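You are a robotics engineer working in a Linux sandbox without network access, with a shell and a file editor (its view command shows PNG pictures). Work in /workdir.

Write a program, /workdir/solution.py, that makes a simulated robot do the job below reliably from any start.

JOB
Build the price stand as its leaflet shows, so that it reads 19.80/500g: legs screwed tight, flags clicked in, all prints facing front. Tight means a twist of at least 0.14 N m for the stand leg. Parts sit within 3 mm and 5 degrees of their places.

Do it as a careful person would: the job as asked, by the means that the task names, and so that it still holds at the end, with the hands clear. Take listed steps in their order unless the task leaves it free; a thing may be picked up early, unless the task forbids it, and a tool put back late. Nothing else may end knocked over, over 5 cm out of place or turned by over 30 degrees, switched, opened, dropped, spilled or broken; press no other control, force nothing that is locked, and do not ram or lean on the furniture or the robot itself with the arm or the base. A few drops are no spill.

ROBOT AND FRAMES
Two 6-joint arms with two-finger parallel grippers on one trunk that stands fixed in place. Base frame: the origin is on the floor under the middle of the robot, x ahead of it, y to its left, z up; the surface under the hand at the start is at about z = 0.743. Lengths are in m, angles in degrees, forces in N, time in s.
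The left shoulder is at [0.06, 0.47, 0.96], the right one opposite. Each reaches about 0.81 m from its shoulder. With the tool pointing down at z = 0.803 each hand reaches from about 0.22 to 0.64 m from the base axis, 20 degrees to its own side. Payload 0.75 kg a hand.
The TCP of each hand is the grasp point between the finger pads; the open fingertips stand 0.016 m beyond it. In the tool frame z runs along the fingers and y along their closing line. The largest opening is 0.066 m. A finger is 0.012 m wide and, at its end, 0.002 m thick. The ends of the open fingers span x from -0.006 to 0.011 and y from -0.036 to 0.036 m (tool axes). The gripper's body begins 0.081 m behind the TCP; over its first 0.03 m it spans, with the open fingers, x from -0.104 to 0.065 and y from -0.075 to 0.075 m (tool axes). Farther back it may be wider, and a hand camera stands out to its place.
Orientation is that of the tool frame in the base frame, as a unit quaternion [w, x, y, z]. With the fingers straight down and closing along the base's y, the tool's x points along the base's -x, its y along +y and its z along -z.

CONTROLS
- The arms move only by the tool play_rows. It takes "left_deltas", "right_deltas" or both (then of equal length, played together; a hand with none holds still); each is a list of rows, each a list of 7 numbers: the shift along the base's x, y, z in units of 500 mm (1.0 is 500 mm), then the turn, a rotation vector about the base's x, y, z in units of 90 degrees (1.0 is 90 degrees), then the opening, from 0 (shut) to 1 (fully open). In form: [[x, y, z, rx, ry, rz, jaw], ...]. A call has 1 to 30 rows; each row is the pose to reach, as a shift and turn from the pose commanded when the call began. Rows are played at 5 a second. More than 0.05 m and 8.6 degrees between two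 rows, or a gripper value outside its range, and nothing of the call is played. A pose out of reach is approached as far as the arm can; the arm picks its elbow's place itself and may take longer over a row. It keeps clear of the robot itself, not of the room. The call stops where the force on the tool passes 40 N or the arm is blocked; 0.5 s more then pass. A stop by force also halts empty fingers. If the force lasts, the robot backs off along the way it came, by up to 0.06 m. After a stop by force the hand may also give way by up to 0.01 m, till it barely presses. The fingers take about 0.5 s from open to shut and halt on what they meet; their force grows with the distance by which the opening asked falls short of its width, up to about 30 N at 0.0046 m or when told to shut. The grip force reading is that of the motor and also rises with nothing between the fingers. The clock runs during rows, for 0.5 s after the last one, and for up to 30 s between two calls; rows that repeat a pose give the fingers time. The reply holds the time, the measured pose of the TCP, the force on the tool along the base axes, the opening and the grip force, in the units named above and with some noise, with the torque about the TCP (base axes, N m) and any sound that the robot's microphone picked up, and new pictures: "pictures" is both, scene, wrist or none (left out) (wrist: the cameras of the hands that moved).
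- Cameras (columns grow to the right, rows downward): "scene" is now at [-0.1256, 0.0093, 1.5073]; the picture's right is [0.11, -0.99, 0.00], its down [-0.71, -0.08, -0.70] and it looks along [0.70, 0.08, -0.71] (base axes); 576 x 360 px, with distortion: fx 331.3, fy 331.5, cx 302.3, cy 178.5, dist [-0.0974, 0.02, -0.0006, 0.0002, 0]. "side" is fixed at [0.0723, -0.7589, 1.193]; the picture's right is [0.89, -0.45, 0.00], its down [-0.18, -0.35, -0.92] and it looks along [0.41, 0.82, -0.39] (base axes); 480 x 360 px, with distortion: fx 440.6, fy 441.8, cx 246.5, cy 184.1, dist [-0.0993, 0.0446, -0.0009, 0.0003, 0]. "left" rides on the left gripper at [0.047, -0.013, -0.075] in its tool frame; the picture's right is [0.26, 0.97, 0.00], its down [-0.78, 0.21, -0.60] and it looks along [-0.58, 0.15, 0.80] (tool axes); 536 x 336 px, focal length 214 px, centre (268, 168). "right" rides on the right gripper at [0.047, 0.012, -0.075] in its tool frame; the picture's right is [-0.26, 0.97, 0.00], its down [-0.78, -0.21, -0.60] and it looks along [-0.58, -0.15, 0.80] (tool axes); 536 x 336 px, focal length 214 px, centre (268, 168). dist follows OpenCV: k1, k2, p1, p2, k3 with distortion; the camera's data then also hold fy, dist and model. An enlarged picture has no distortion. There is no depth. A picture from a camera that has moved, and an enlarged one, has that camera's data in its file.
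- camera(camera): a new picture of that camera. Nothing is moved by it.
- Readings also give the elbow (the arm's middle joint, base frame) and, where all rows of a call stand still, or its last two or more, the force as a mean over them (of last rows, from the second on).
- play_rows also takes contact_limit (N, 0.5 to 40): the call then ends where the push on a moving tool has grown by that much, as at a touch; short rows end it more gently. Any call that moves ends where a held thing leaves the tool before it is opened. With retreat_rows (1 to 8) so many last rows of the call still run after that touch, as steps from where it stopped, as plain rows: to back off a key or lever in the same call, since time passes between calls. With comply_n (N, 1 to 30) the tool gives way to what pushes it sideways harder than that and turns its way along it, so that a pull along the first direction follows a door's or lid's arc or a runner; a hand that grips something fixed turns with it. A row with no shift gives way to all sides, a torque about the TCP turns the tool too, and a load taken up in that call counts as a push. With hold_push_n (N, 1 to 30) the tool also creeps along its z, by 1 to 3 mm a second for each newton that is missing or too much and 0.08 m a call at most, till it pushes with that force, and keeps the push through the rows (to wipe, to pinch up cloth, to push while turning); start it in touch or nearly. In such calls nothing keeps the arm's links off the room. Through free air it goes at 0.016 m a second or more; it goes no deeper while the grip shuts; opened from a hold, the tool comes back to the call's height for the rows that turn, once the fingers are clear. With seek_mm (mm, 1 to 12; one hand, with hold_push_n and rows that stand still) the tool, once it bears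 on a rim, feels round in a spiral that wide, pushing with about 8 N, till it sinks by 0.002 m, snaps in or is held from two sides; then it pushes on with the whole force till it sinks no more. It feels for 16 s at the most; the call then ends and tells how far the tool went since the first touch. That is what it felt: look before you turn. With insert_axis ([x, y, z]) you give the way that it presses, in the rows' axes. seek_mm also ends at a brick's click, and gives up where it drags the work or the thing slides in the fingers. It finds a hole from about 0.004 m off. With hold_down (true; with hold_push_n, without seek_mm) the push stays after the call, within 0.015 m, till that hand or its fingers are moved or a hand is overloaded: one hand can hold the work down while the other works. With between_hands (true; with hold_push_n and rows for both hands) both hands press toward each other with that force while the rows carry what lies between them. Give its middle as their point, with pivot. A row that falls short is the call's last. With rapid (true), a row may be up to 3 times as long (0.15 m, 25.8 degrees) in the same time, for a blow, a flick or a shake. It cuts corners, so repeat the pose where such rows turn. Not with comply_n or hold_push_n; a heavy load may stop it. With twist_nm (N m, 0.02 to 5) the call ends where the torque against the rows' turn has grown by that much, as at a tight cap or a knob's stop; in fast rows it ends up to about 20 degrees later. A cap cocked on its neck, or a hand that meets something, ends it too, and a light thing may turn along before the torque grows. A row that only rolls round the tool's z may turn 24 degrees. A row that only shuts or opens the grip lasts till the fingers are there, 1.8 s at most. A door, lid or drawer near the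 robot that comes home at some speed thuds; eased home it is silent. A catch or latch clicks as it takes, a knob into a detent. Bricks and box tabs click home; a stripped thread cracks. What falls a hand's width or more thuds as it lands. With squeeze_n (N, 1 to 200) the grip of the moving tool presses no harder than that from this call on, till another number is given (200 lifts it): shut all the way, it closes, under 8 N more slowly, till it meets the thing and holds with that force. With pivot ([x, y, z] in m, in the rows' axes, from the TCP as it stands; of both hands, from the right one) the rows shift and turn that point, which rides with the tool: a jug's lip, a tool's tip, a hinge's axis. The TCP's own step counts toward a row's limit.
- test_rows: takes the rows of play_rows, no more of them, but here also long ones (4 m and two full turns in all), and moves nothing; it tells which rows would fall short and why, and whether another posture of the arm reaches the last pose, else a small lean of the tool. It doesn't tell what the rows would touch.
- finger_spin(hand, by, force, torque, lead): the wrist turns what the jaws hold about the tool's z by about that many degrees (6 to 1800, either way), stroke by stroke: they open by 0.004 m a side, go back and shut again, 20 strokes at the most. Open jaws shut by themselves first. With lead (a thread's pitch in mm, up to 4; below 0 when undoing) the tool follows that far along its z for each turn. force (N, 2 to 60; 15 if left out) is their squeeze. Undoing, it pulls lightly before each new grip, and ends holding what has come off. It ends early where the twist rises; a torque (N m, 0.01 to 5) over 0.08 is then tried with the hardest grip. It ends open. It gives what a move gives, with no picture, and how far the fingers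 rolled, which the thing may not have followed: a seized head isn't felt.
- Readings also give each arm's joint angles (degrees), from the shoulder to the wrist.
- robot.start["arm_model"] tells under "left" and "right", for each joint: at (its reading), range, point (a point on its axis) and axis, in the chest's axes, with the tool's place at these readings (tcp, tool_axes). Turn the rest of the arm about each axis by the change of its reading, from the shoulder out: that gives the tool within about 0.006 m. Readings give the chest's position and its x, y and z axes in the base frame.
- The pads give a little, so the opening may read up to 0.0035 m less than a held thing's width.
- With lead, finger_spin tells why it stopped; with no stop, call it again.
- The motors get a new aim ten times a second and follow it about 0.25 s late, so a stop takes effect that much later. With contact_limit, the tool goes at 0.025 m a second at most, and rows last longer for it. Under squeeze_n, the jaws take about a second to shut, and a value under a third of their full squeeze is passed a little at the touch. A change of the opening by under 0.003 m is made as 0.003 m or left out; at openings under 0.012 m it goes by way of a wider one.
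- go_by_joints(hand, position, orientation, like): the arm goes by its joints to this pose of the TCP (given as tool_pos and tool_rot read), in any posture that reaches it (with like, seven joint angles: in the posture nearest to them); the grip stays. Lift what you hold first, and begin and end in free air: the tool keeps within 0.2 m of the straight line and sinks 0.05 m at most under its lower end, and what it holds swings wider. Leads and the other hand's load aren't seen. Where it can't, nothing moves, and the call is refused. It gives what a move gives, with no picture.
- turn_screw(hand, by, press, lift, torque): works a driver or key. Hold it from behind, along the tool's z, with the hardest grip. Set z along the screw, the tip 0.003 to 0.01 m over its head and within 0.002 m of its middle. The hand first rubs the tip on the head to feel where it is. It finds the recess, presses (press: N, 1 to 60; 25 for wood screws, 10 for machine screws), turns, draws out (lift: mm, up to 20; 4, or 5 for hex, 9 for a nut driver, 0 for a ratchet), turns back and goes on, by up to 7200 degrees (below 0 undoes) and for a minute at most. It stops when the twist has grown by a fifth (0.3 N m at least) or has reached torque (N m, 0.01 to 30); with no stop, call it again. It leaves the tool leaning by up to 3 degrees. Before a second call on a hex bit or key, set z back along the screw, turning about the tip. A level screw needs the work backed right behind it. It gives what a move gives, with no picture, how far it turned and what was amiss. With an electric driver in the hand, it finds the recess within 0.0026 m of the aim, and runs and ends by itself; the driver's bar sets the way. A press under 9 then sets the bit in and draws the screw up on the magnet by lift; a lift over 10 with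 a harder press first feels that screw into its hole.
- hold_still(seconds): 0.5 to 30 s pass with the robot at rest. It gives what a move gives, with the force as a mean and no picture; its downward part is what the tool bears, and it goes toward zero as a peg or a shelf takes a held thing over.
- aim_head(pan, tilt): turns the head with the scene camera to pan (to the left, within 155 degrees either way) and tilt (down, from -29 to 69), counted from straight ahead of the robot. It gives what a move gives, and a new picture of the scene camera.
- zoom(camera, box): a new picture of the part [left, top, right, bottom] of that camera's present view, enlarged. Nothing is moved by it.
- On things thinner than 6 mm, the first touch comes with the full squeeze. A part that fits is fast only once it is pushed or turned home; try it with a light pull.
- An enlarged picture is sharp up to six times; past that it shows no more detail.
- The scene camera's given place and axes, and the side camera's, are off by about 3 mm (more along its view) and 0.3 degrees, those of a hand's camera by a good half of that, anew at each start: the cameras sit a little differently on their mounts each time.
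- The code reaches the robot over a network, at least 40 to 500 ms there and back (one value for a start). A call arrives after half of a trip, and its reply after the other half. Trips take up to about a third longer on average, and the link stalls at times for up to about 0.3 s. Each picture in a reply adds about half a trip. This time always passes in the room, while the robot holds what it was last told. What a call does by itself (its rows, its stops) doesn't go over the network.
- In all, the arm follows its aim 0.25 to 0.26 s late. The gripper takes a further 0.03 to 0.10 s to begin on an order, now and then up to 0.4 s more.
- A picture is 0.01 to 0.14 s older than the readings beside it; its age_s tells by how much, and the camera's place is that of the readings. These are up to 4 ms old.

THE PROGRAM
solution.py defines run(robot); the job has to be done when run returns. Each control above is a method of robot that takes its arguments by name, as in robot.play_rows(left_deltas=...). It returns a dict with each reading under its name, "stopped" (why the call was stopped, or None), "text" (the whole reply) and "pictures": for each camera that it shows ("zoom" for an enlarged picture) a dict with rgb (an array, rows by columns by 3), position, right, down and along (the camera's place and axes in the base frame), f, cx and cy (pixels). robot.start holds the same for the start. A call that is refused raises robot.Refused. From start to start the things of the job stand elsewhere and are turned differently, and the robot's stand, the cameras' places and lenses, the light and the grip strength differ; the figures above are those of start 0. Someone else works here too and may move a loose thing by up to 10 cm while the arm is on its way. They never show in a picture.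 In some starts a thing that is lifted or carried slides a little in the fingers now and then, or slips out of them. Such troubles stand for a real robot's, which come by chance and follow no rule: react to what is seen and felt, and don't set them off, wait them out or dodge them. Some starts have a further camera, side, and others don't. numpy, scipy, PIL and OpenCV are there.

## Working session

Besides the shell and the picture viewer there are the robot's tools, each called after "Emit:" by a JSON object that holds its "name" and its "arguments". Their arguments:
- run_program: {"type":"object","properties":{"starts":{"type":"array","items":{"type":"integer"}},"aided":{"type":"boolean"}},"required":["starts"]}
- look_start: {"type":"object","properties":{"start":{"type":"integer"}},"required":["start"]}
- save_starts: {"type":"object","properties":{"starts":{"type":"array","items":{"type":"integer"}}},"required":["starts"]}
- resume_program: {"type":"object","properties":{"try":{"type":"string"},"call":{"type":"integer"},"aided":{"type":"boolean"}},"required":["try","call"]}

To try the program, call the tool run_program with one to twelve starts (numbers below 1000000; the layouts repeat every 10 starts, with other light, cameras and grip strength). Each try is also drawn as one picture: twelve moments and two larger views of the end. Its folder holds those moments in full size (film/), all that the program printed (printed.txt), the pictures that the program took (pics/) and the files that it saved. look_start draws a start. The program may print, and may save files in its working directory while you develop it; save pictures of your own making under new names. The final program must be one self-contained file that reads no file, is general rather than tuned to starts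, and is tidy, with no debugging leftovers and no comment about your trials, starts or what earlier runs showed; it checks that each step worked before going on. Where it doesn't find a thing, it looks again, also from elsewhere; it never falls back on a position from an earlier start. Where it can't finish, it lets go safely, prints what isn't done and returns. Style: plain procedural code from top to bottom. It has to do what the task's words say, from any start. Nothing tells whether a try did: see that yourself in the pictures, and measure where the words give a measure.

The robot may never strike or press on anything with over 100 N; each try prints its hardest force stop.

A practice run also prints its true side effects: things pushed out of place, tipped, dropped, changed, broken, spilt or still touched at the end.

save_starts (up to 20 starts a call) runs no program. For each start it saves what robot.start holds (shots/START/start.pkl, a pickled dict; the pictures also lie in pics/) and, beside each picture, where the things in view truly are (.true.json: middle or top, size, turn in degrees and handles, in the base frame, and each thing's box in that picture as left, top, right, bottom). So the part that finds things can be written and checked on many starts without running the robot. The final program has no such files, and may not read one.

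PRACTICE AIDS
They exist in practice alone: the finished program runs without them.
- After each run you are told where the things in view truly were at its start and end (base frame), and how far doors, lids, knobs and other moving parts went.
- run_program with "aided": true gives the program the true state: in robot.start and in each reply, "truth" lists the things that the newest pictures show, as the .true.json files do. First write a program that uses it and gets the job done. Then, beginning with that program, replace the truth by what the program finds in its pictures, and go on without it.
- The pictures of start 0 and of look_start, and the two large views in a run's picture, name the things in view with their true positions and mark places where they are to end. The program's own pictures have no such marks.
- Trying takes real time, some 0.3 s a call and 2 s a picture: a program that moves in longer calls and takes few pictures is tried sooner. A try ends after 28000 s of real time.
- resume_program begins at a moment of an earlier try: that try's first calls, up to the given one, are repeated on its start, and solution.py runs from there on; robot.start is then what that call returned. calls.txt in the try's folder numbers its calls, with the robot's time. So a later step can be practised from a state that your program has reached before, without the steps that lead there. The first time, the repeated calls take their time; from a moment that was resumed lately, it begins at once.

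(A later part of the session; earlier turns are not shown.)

View /workdir/runs/024_start118/film.png

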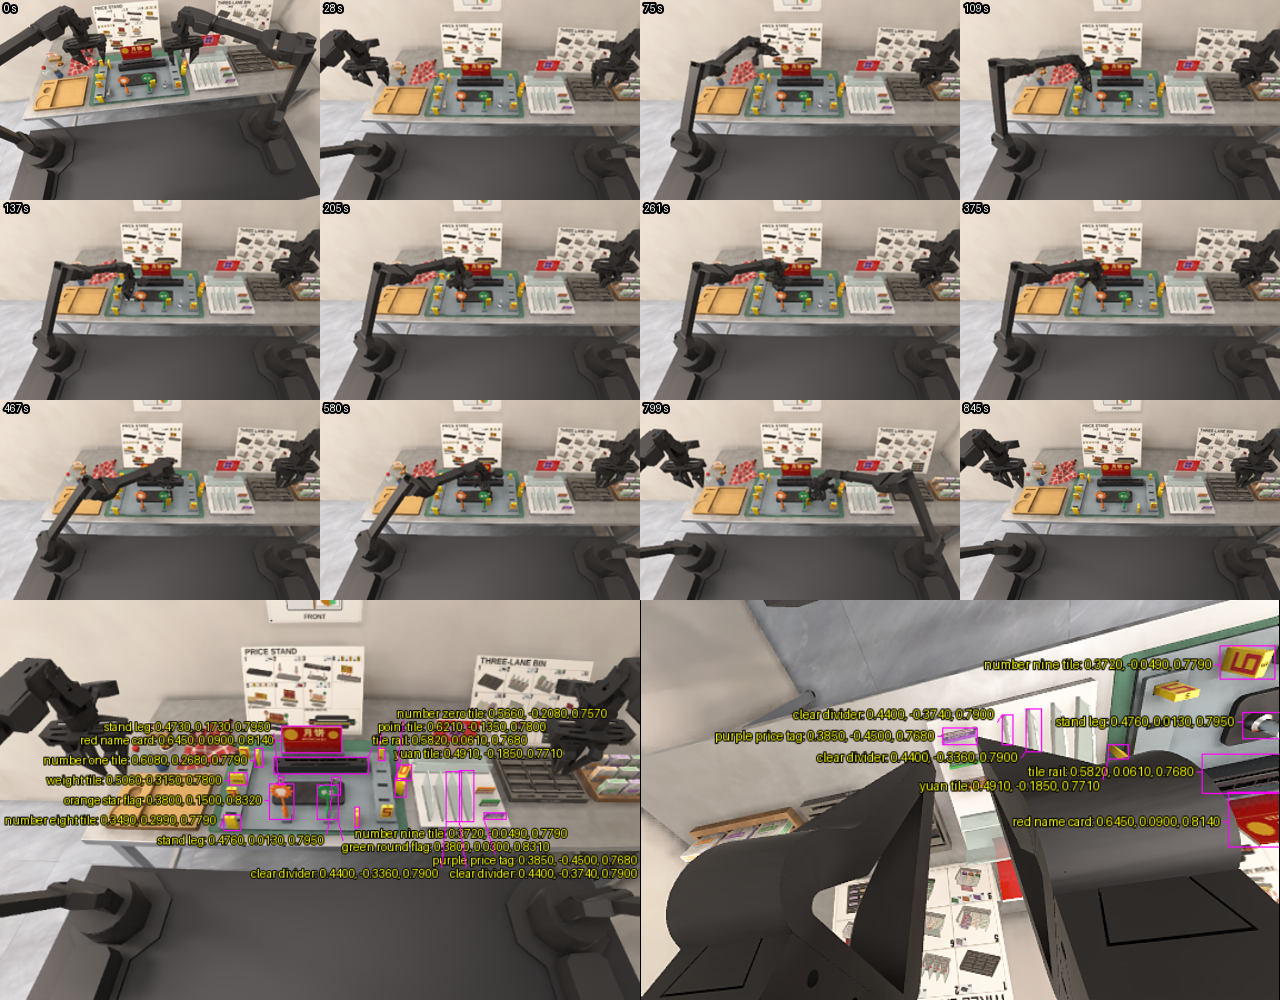

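```bash
cd /workdir && wc -l src/*.py && cat build.sh py && cat src/p1.py
```

```text
   352 src/p1.py
   549 src/p2.py
   270 src/p3.py
   195 src/p4.py
   378 src/p5.py
   464 src/p6.py
   224 src/p7.py
  2432 total
#!/bin/bash
cd /workdir && cat src/p[0-9].py > sol.py
#!/bin/bash
export OMP_NUM_THREADS=1 OPENBLAS_NUM_THREADS=1 PYTHONPATH=/workdir:$PYTHONPATH; cd /workdir; ./build.sh; exec python3 "$@"
"""Builds the price stand of the leaflet so that it reads 19.80/500g.

Lengths are in mm. Poses are 4 x 4 matrices in the frame of the work board: its origin is the
middle of the board's top, x points away from the robot, y to the left and z up.
"""
import cv2
import numpy as np
from scipy.optimize import linear_sum_assignment
from scipy.spatial.transform import Rotation

DEG = np.pi / 180
EX, EY, EZ = np.eye(3)
HANDS = ("left", "right")
OTHER = {"left": "right", "right": "left"}
SIDE = {"left": 1, "right": -1}
rng = np.random.default_rng(0)


# ---------------------------------------------------------------------------- poses

def unit(v):
    return v / np.maximum(np.linalg.norm(v, axis=-1, keepdims=True), 1e-12)


def rot(v):
    v = np.array(v, float)
    return Rotation.from_rotvec(v.reshape(-1, 3)).as_matrix().reshape(v.shape[:-1] + (3, 3))


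def rotvec(R):
    return Rotation.from_matrix(R.reshape(-1, 3, 3)).as_rotvec().reshape(R.shape[:-2] + (3,))


def pose(p=(0, 0, 0), R=np.eye(3)):
    p = np.asarray(p, float)
    T = np.zeros(np.broadcast_shapes(p.shape[:-1], R.shape[:-2]) + (4, 4))
    T[..., :3, :3], T[..., :3, 3], T[..., 3, 3] = R, p, 1
    return T


def turn(axis, angle):
    return pose(R=rot(np.multiply.outer(angle, axis)))


def up(height):
    return pose(np.multiply.outer(height, EZ))


def inv(T):
    R = np.swapaxes(T[..., :3, :3], -1, -2)
    return pose(-(R @ T[..., :3, 3:])[..., 0], R)


def apply(T, points):
    points = np.asarray(points, float)
    shift = T[..., :3, 3] if points.ndim == 1 else T[..., None, :3, 3]
    return points @ np.swapaxes(T[..., :3, :3], -1, -2) + shift


def twist(d, centre=np.zeros(3)):
    """The motion that turns by d[3:] about the centre and shifts by d[:3]."""
    d = np.asarray(d, float)
    return pose(centre + d[..., :3], rot(d[..., 3:])) @ pose(-centre)


def between(A, B, centre):
    """The shift of the centre and the turn that take pose A to pose B."""
    M = B @ inv(A)
    return np.concatenate([apply(M, centre) - centre, rotvec(M[..., :3, :3])], -1)


def adjoint(T):
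    R = T[:3, :3]
    return np.block([[R, np.cross(T[:3, 3], R.T).T], [np.zeros((3, 3)), R]])


def angle(R):
    return np.arccos(np.clip((np.trace(R[..., :3, :3], axis1=-2, axis2=-1) - 1) / 2, -1, 1))


# ---------------------------------------------------------------------------- shapes
# An edge sample is a row of point, tangent and the normals of the two faces that meet there.
# A box is (x0, x1, y0, y1, z0, z1). A lathe is (x, y, [(radius, z), ...]) from the bottom up.

def line(a, b, n1, n2):
    a, b = np.array(a, float), np.array(b, float)
    length = np.linalg.norm(b - a)
    count = max(1, round(length - 1.5))
    part = (0.75 + (np.arange(count) + 0.5) / count * (length - 1.5)) / length
    return np.c_[a + part[:, None] * (b - a), np.tile(np.r_[unit(b - a), n1, n2], (count, 1))]


def arc(centre, radius, start, end, n1, n2):
    """Each normal is given by its outward and its upward part."""
    count = max(2, int(radius * (end - start)))
    a = start + (np.arange(count) + 0.5) / count * (end - start)
    out = np.c_[np.cos(a), np.sin(a), 0 * a]
    return np.c_[centre + radius * out, np.cross(EZ, out),
                 n1[0] * out + n1[1] * EZ, n2[0] * out + n2[1] * EZ]


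def rim(x0, x1, y0, y1, z, radius=0, face=1, hole=False):
    r, top = radius, face * EZ
    edges = [line((x, y0 + r, z), (x, y1 - r, z), top, top if hole else s * EX)
             for x, s in ((x0, -1), (x1, 1))]
    edges += [line((x0 + r, y, z), (x1 - r, y, z), top, top if hole else s * EY)
              for y, s in ((y0, -1), (y1, 1))]
    corners = ((x1 - r, y1 - r), (x0 + r, y1 - r), (x0 + r, y0 + r), (x1 - r, y0 + r))
    if radius > 2:
        edges += [arc(c + (z,), r, k * np.pi / 2, (k + 1) * np.pi / 2, (0, face), (1, 0))
                  for k, c in enumerate(corners)]
    return np.vstack(edges)


def block(x0, x1, y0, y1, z0, z1, radius=0):
    edges = [rim(x0, x1, y0, y1, z1, radius), rim(x0, x1, y0, y1, z0, radius, -1)]
    if radius == 0:
        edges += [line((x, y, z0), (x, y, z1), s * EX, t * EY)
                  for x, s in ((x0, -1), (x1, 1)) for y, t in ((y0, -1), (y1, 1))]
    return np.vstack(edges)


def plate(outline, half):
    """The edges of both faces of an upright plate with this outline in y and z."""
    edges = []
    for a, b in zip(outline, np.roll(outline, -1, 0)):
        out = unit(np.array([0, b[1] - a[1], a[0] - b[0]]))
        edges += [line((s * half, *a), (s * half, *b), s * EX, out) for s in (-1, 1)]
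    return np.vstack(edges)


def make_shape(edges, boxes, lathes=(), colour=None):
    """Boxes hold the whole part, for collisions; cores lie inside it and hide its own edges."""
    edges, boxes = list(edges), [np.array(b, float) for b in boxes]
    cores = [b + np.tile([0.8, -0.8], 3) for b in boxes]
    for x, y, profile in lathes:
        profile = np.array(profile, float)
        steps = np.diff(np.r_[[(0, profile[0, 1])], profile, [(0, profile[-1, 1])]], axis=0)
        normals = unit(steps[:, ::-1] * (1, -1))
        for (r, z), n1, n2 in zip(profile, normals, normals[1:]):
            bend = n1[0] * n2[1] - n1[1] * n2[0]
            if bend < 0:
                n1 = n2 = (1, 0)
            if abs(bend) > 0.3:
                edges.append(arc((x, y, z), r, 0, 2 * np.pi, n1, n2))
        for (r0, z0), (r1, z1) in zip(profile, profile[1:]):
            if z1 > z0:
                r, c = max(r0, r1), 0.7 * min(r0, r1)
                boxes.append(np.array([x - r, x + r, y - r, y + r, z0, z1]))
                cores.append(np.array([x - c, x + c, y - c, y + c, z0, z1 - 0.5]))
    boxes = np.array(boxes)
    low, high = boxes[:, ::2].min(0), boxes[:, 1::2].max(0)
    corners = np.array([(x, y, z) for x in (low[0], high[0]) for y in (low[1], high[1])
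                        for z in (low[2], high[2])])
    return dict(edges=np.vstack(edges), boxes=boxes, cores=np.array(cores), lathes=lathes,
                colour=colour, corners=corners, centre=(low + high) / 2,
                radius=float(np.linalg.norm(high - low) / 2))


def limbs(lathes, eye):
    """The outlines of turned parts as they are seen from the eye."""
    edges = [np.zeros((0, 12))]
    for x, y, profile in lathes:
        bearing, distance = np.arctan2(eye[1] - y, eye[0] - x), np.hypot(eye[0] - x, eye[1] - y)
        for (r0, z0), (r1, z1) in zip(profile, profile[1:]):
            if r0 == r1 and distance > 2 * r0:
                for a in bearing + np.array([-1, 1]) * np.arccos(r0 / distance):
                    out = np.array([np.cos(a), np.sin(a), 0])
                    foot = (x, y, 0) + r0 * out
                    edges.append(line(foot + z0 * EZ, foot + z1 * EZ, unit(eye - foot), out))
    return np.vstack(edges)


MAT_TOP, TABLE_TOP = -8.0, -11.0
FOOT_TOP, STUD_TOP, STUD_Y = 12.0, 24.0, 80.0
LEG_SHOULDER, LEG_TOP = 50.0, 63.0
RAIL_TOP, POCKET_DEPTH, SLOT_DEPTH, PIN_LENGTH = 34.0, 14.2, 14.2, 12.0
POCKET_X, SLOT_X, HOLE_Y = -9.0, 11.0, 136.0
POCKETS = {"yuan": (102, 30), "one": (68, 30), "nine": (34, 30), "point": (7, 16),
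           "eight": (-20, 30), "zero": (-54, 30), "weight": (-95, 44)}
RACK_SLOTS = [(x, y) for x in range(-116, 117, 58) for y in (-225, 225)]


def board_shape():
    fixtures = [((-135, 136, y - 29, y + 29, 0, 11.8), 2) for y in (-225.4, 225.4)]
    fixtures += [((-140, -110, y - 15, y + 15, 0, 16), 4) for y in (-60, 60)]
    fixtures += [((129.5, 150.5, -105, 105, 0, 17.8), 3)]
    edges = [rim(-160, 160, -260, 260, 0, 12), rim(-170, 230, -290, 290, MAT_TOP, 16)]
    edges += [block(*box, radius) for box, radius in fixtures]
    edges += [rim(x - 6, x + 6, y - 16, y + 16, 11.8, hole=True) for x, y in RACK_SLOTS]
    slabs = [(-160, 160, -260, 260, -40, 0), (-170, 230, -290, 290, -40, MAT_TOP)]
    return make_shape(edges, slabs + [box for box, _ in fixtures])


def foot_shape():
    stud = [(4, FOOT_TOP), (4, STUD_TOP - 1), (3, STUD_TOP)]
    return make_shape([block(-42.5, 42.5, -110, 110, 0, 11.4, 15)],
                      [(-42.5, 42.5, -100, 100, 0, FOOT_TOP), (-33, 33, -110, 110, 0, FOOT_TOP)],
                      [(0, y, stud) for y in (-STUD_Y, STUD_Y)], "dark")


def leg_shape():
    profile = [(14, 0), (14, 16), (9, 20), (9, LEG_SHOULDER), (5, LEG_SHOULDER),
               (5, LEG_TOP - 2), (3.5, LEG_TOP)]
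    return make_shape([], [], [(0, 0, profile)], "steel")


def rail_shape():
    box = (-19, 19, -150, 150, 0, RAIL_TOP)
    edges = [block(*box, 2), rim(SLOT_X - 3.1, SLOT_X + 3.1, -95.7, 95.7, RAIL_TOP, hole=True)]
    edges += [rim(POCKET_X - 5.7, POCKET_X + 5.7, y - w / 2 - 0.4, y + w / 2 + 0.4, RAIL_TOP,
                  hole=True) for y, w in POCKETS.values()]
    edges += [arc((0, y, RAIL_TOP), 4.76, 0, 2 * np.pi, (0, 1), (0, 1)) for y in (-HOLE_Y, HOLE_Y)]
    return make_shape(edges, [box], colour="dark")


def box_shape(box, colour):
    return make_shape([block(*box)], [box], colour=colour)


def flag_shape(radii, colour):
    a = np.arange(len(radii)) * 2 * np.pi / len(radii)
    outline = np.c_[np.cos(a), np.sin(a)] * np.array(radii)[:, None] + (0, 112)
    r = max(radii)
    head = [(-2.5, 2.5, -r * w, r * w, 112 - r * h, 112 + r * h)
            for w, h in ((1, 0.45), (0.8, 0.8), (0.45, 1))]
    stem = [(3.5, -PIN_LENGTH), (4.5, 1.5 - PIN_LENGTH), (4.5, 0), (7, 0), (7, 42), (3, 46),
            (3, 112 - r)]
    shape = make_shape([plate(outline, 2.5)], head, [(0, 0, stem)], colour)
    shape["cores"][:3] = (-1.7, 1.7, -15, 15, 97, 127)
    return shape


SHAPES = {
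    "board": board_shape(), "foot": foot_shape(), "leg": leg_shape(), "rail": rail_shape(),
    "card": box_shape((-2.5, 2.5, -95, 95, 0, 125), "red"),
    "star": flag_shape([31, 23] * 12, "orange"), "round": flag_shape([28] * 40, "green"),
    **{f"tile{w}": box_shape((-5, 5, -w / 2, w / 2, -28, 28), "yellow") for w in (16, 30, 44)},
}
# The rest of the workplace: table, leaflets, the tray side, and the bin with its walls and sign.
SURROUNDINGS = np.array([(-215, 600, -900, 900, -80, TABLE_TOP), (420, 600, -900, 900, -40, 900),
                         (255, 600, -275, 900, -40, 330), (250, 600, -900, -510, -40, 330),
                         (-150, 600, 345, 900, -40, 60), (-165, 55, 320, 900, -40, 9),
                         (-150, 160, -900, -322, -40, 7), (-135, 5, -900, -345, -40, 86),
                         (59, 69, -900, -331, -40, 48), (100, 108, -900, -329, -40, 100),
                         (137, 149, -900, -376, -40, 166), (-200, 600, -900, -590, -40, 90)], float)
# The robot's own deck with the margin that the arms keep from it, in the base frame.
DECK = np.array([(-300, 184, -630, 630, 600, 845)], float)


# ---------------------------------------------------------------------------- the arms

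CHAIN = (((0, 0, 0), EZ), ((0, 0, 0), EY), ((59.55, 0, 300), EY), ((0, 0, 300), EZ),
         ((0, 0, 0), EY), ((0, 0, 0), EZ))
HAND_LENGTH, FULL_OPENING = 199.7, 66.0
FINGERTIP = np.array([2.25, 0, 16])
JOINT_RANGE = np.radians([(-170, 170), (-100, 66), (14, 170), (-150, 150), (10, 121), (-170, 170)])


def shoulder(hand):
    return np.array([60, 470 * SIDE[hand], 960.0])


def joint_signs(hand):
    return np.array([-SIDE[hand], 1, 1, -SIDE[hand], 1, -SIDE[hand]])


def links(hand, q):
    """The frames of the six links and of the tool, in the robot's base frame."""
    q = q * joint_signs(hand)
    frames = [pose(shoulder(hand))]
    for j, (shift, axis) in enumerate(CHAIN):
        frames.append(frames[-1] @ pose(shift, rot(np.multiply.outer(q[..., j], axis))))
    return frames[1:] + [frames[-1] @ up(HAND_LENGTH)]


def jacobian(hand, frames):
    axes = np.array([T[:3, :3] @ axis for T, (_, axis) in zip(frames, CHAIN)])
    axes *= joint_signs(hand)[:, None]
    return np.c_[np.cross([T[:3, 3] for T in frames[:6]], axes), axes].T


def joints_for(hand, T):
    """The joint angles for tool poses in the base frame; nan where the wrist is out of reach."""
    wrist = T[..., :3, 3] - HAND_LENGTH * T[..., :3, 2] - shoulder(hand)
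    out, height = np.hypot(wrist[..., 0], wrist[..., 1]), wrist[..., 2]
    upper, crank = np.hypot(59.55, 300), np.arctan2(59.55, 300)
    cosine = (out ** 2 + height ** 2 - upper ** 2 - 300 ** 2) / (600 * upper)
    bend = np.arccos(np.clip(cosine, -1, 1))
    waist = np.arctan2(wrist[..., 1], wrist[..., 0])
    lift = np.arctan2(out, height) - np.arctan2(300 * np.sin(bend), upper + 300 * np.cos(bend))
    M = inv(turn(EZ, waist) @ turn(EY, lift + bend)) @ T
    q = np.stack([waist, lift - crank, bend + crank, np.arctan2(M[..., 1, 2], M[..., 0, 2]),
                  np.arccos(np.clip(M[..., 2, 2], -1, 1)),
                  np.arctan2(M[..., 2, 1], -M[..., 2, 0])], -1)
    return np.where(np.abs(cosine)[..., None] < 1, q * joint_signs(hand), np.nan)


def joint_room(q):
    """How far the joints stay inside their working range; negative if they do not."""
    room = np.minimum(q - JOINT_RANGE[:, 0], JOINT_RANGE[:, 1] - q).min(-1)
    return np.nan_to_num(room, nan=-1)


def joint_torques(hand, frames, forces):
    """The torques (N m) from forces, each given as the last joint before it, point and force."""
    J = jacobian(hand, frames)
    return sum((np.arange(6) <= last) * (np.r_[force, np.cross(point, force)] @ J)
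               for last, point, force in forces) / 1000


def weight_torques(hand, frames):
    top, elbow, wrist = (T[:3, 3] for T in frames[1:4])
    return joint_torques(hand, frames, [(1, (top + elbow) / 2, -7.84 * EZ),
                                        (2, (elbow + wrist) / 2, -7.35 * EZ),
                                        (5, apply(frames[5], (-8, 0, 85)), -7.35 * EZ)])


def finger_balls():
    """Balls (x, y, z, radius) that fill one finger; y counts outward from its grip."""
    levels = (16.3, 0, -31, -47, -75)
    spans = ((-2.5, -8.3, -19.2, -28, -20), (7, 10.7, 17, 26, 20),
             (0.5, 2, 5.3, 6.3, 7.5), (3, 11, 24, 27, 27))
    balls = []
    for z in (14.9, 11.7, 7.5, 2.5, -4, -11, -19, -28, -38, -50, -64):
        x0, x1, y0, y1 = (np.interp(-z, np.negative(levels), span) for span in spans)
        r = (y1 - y0) / 2
        for x in np.linspace(x0 + r, x1 - r, int((x1 - x0) / (2.2 * r)) + 1):
            balls.append((x, y0 + r, z, r))
    return np.array(balls)


FINGER_BALLS = finger_balls()
PALM_BALLS = np.array([(x, y, -85.5, 15) for x in (-8, 5) for y in np.linspace(-63, 63, 8)]
                      + [(x, y, z, 15) for x, z in ((-97, -111), (-78, -119)) for y in (-11, 11)]
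                      + [(-28, 0, -92, 16), (-15, 0, -115, 32), (-53, 0, -125, 20),
                         (0, 0, -150, 37), (0, 0, -195, 42)], float)


def hand_balls(hand, opening):
    finger = FINGER_BALLS + (0, opening / 2, 0, 0)
    camera = [(52, -12 * SIDE[hand], -81, 19), (30, -6 * SIDE[hand], -86, 12)]
    return np.vstack([finger, finger * (1, -1, 1, 1), PALM_BALLS, camera])


def arm_balls(frames, balls):
    """The middles and radii of the balls on the tool and of those along the arm."""
    top, elbow, wrist = (T[..., None, :3, 3] for T in frames[1:4])
    along = np.linspace(0, 1, 7)[:-1, None]
    middles = [apply(frames[6], balls[:, :3]), elbow + along * (wrist - elbow),
               top + along * (elbow - top)]
    return np.concatenate(middles, -2), np.r_[balls[:, 3], [48] * 6, [55] * 6]
```

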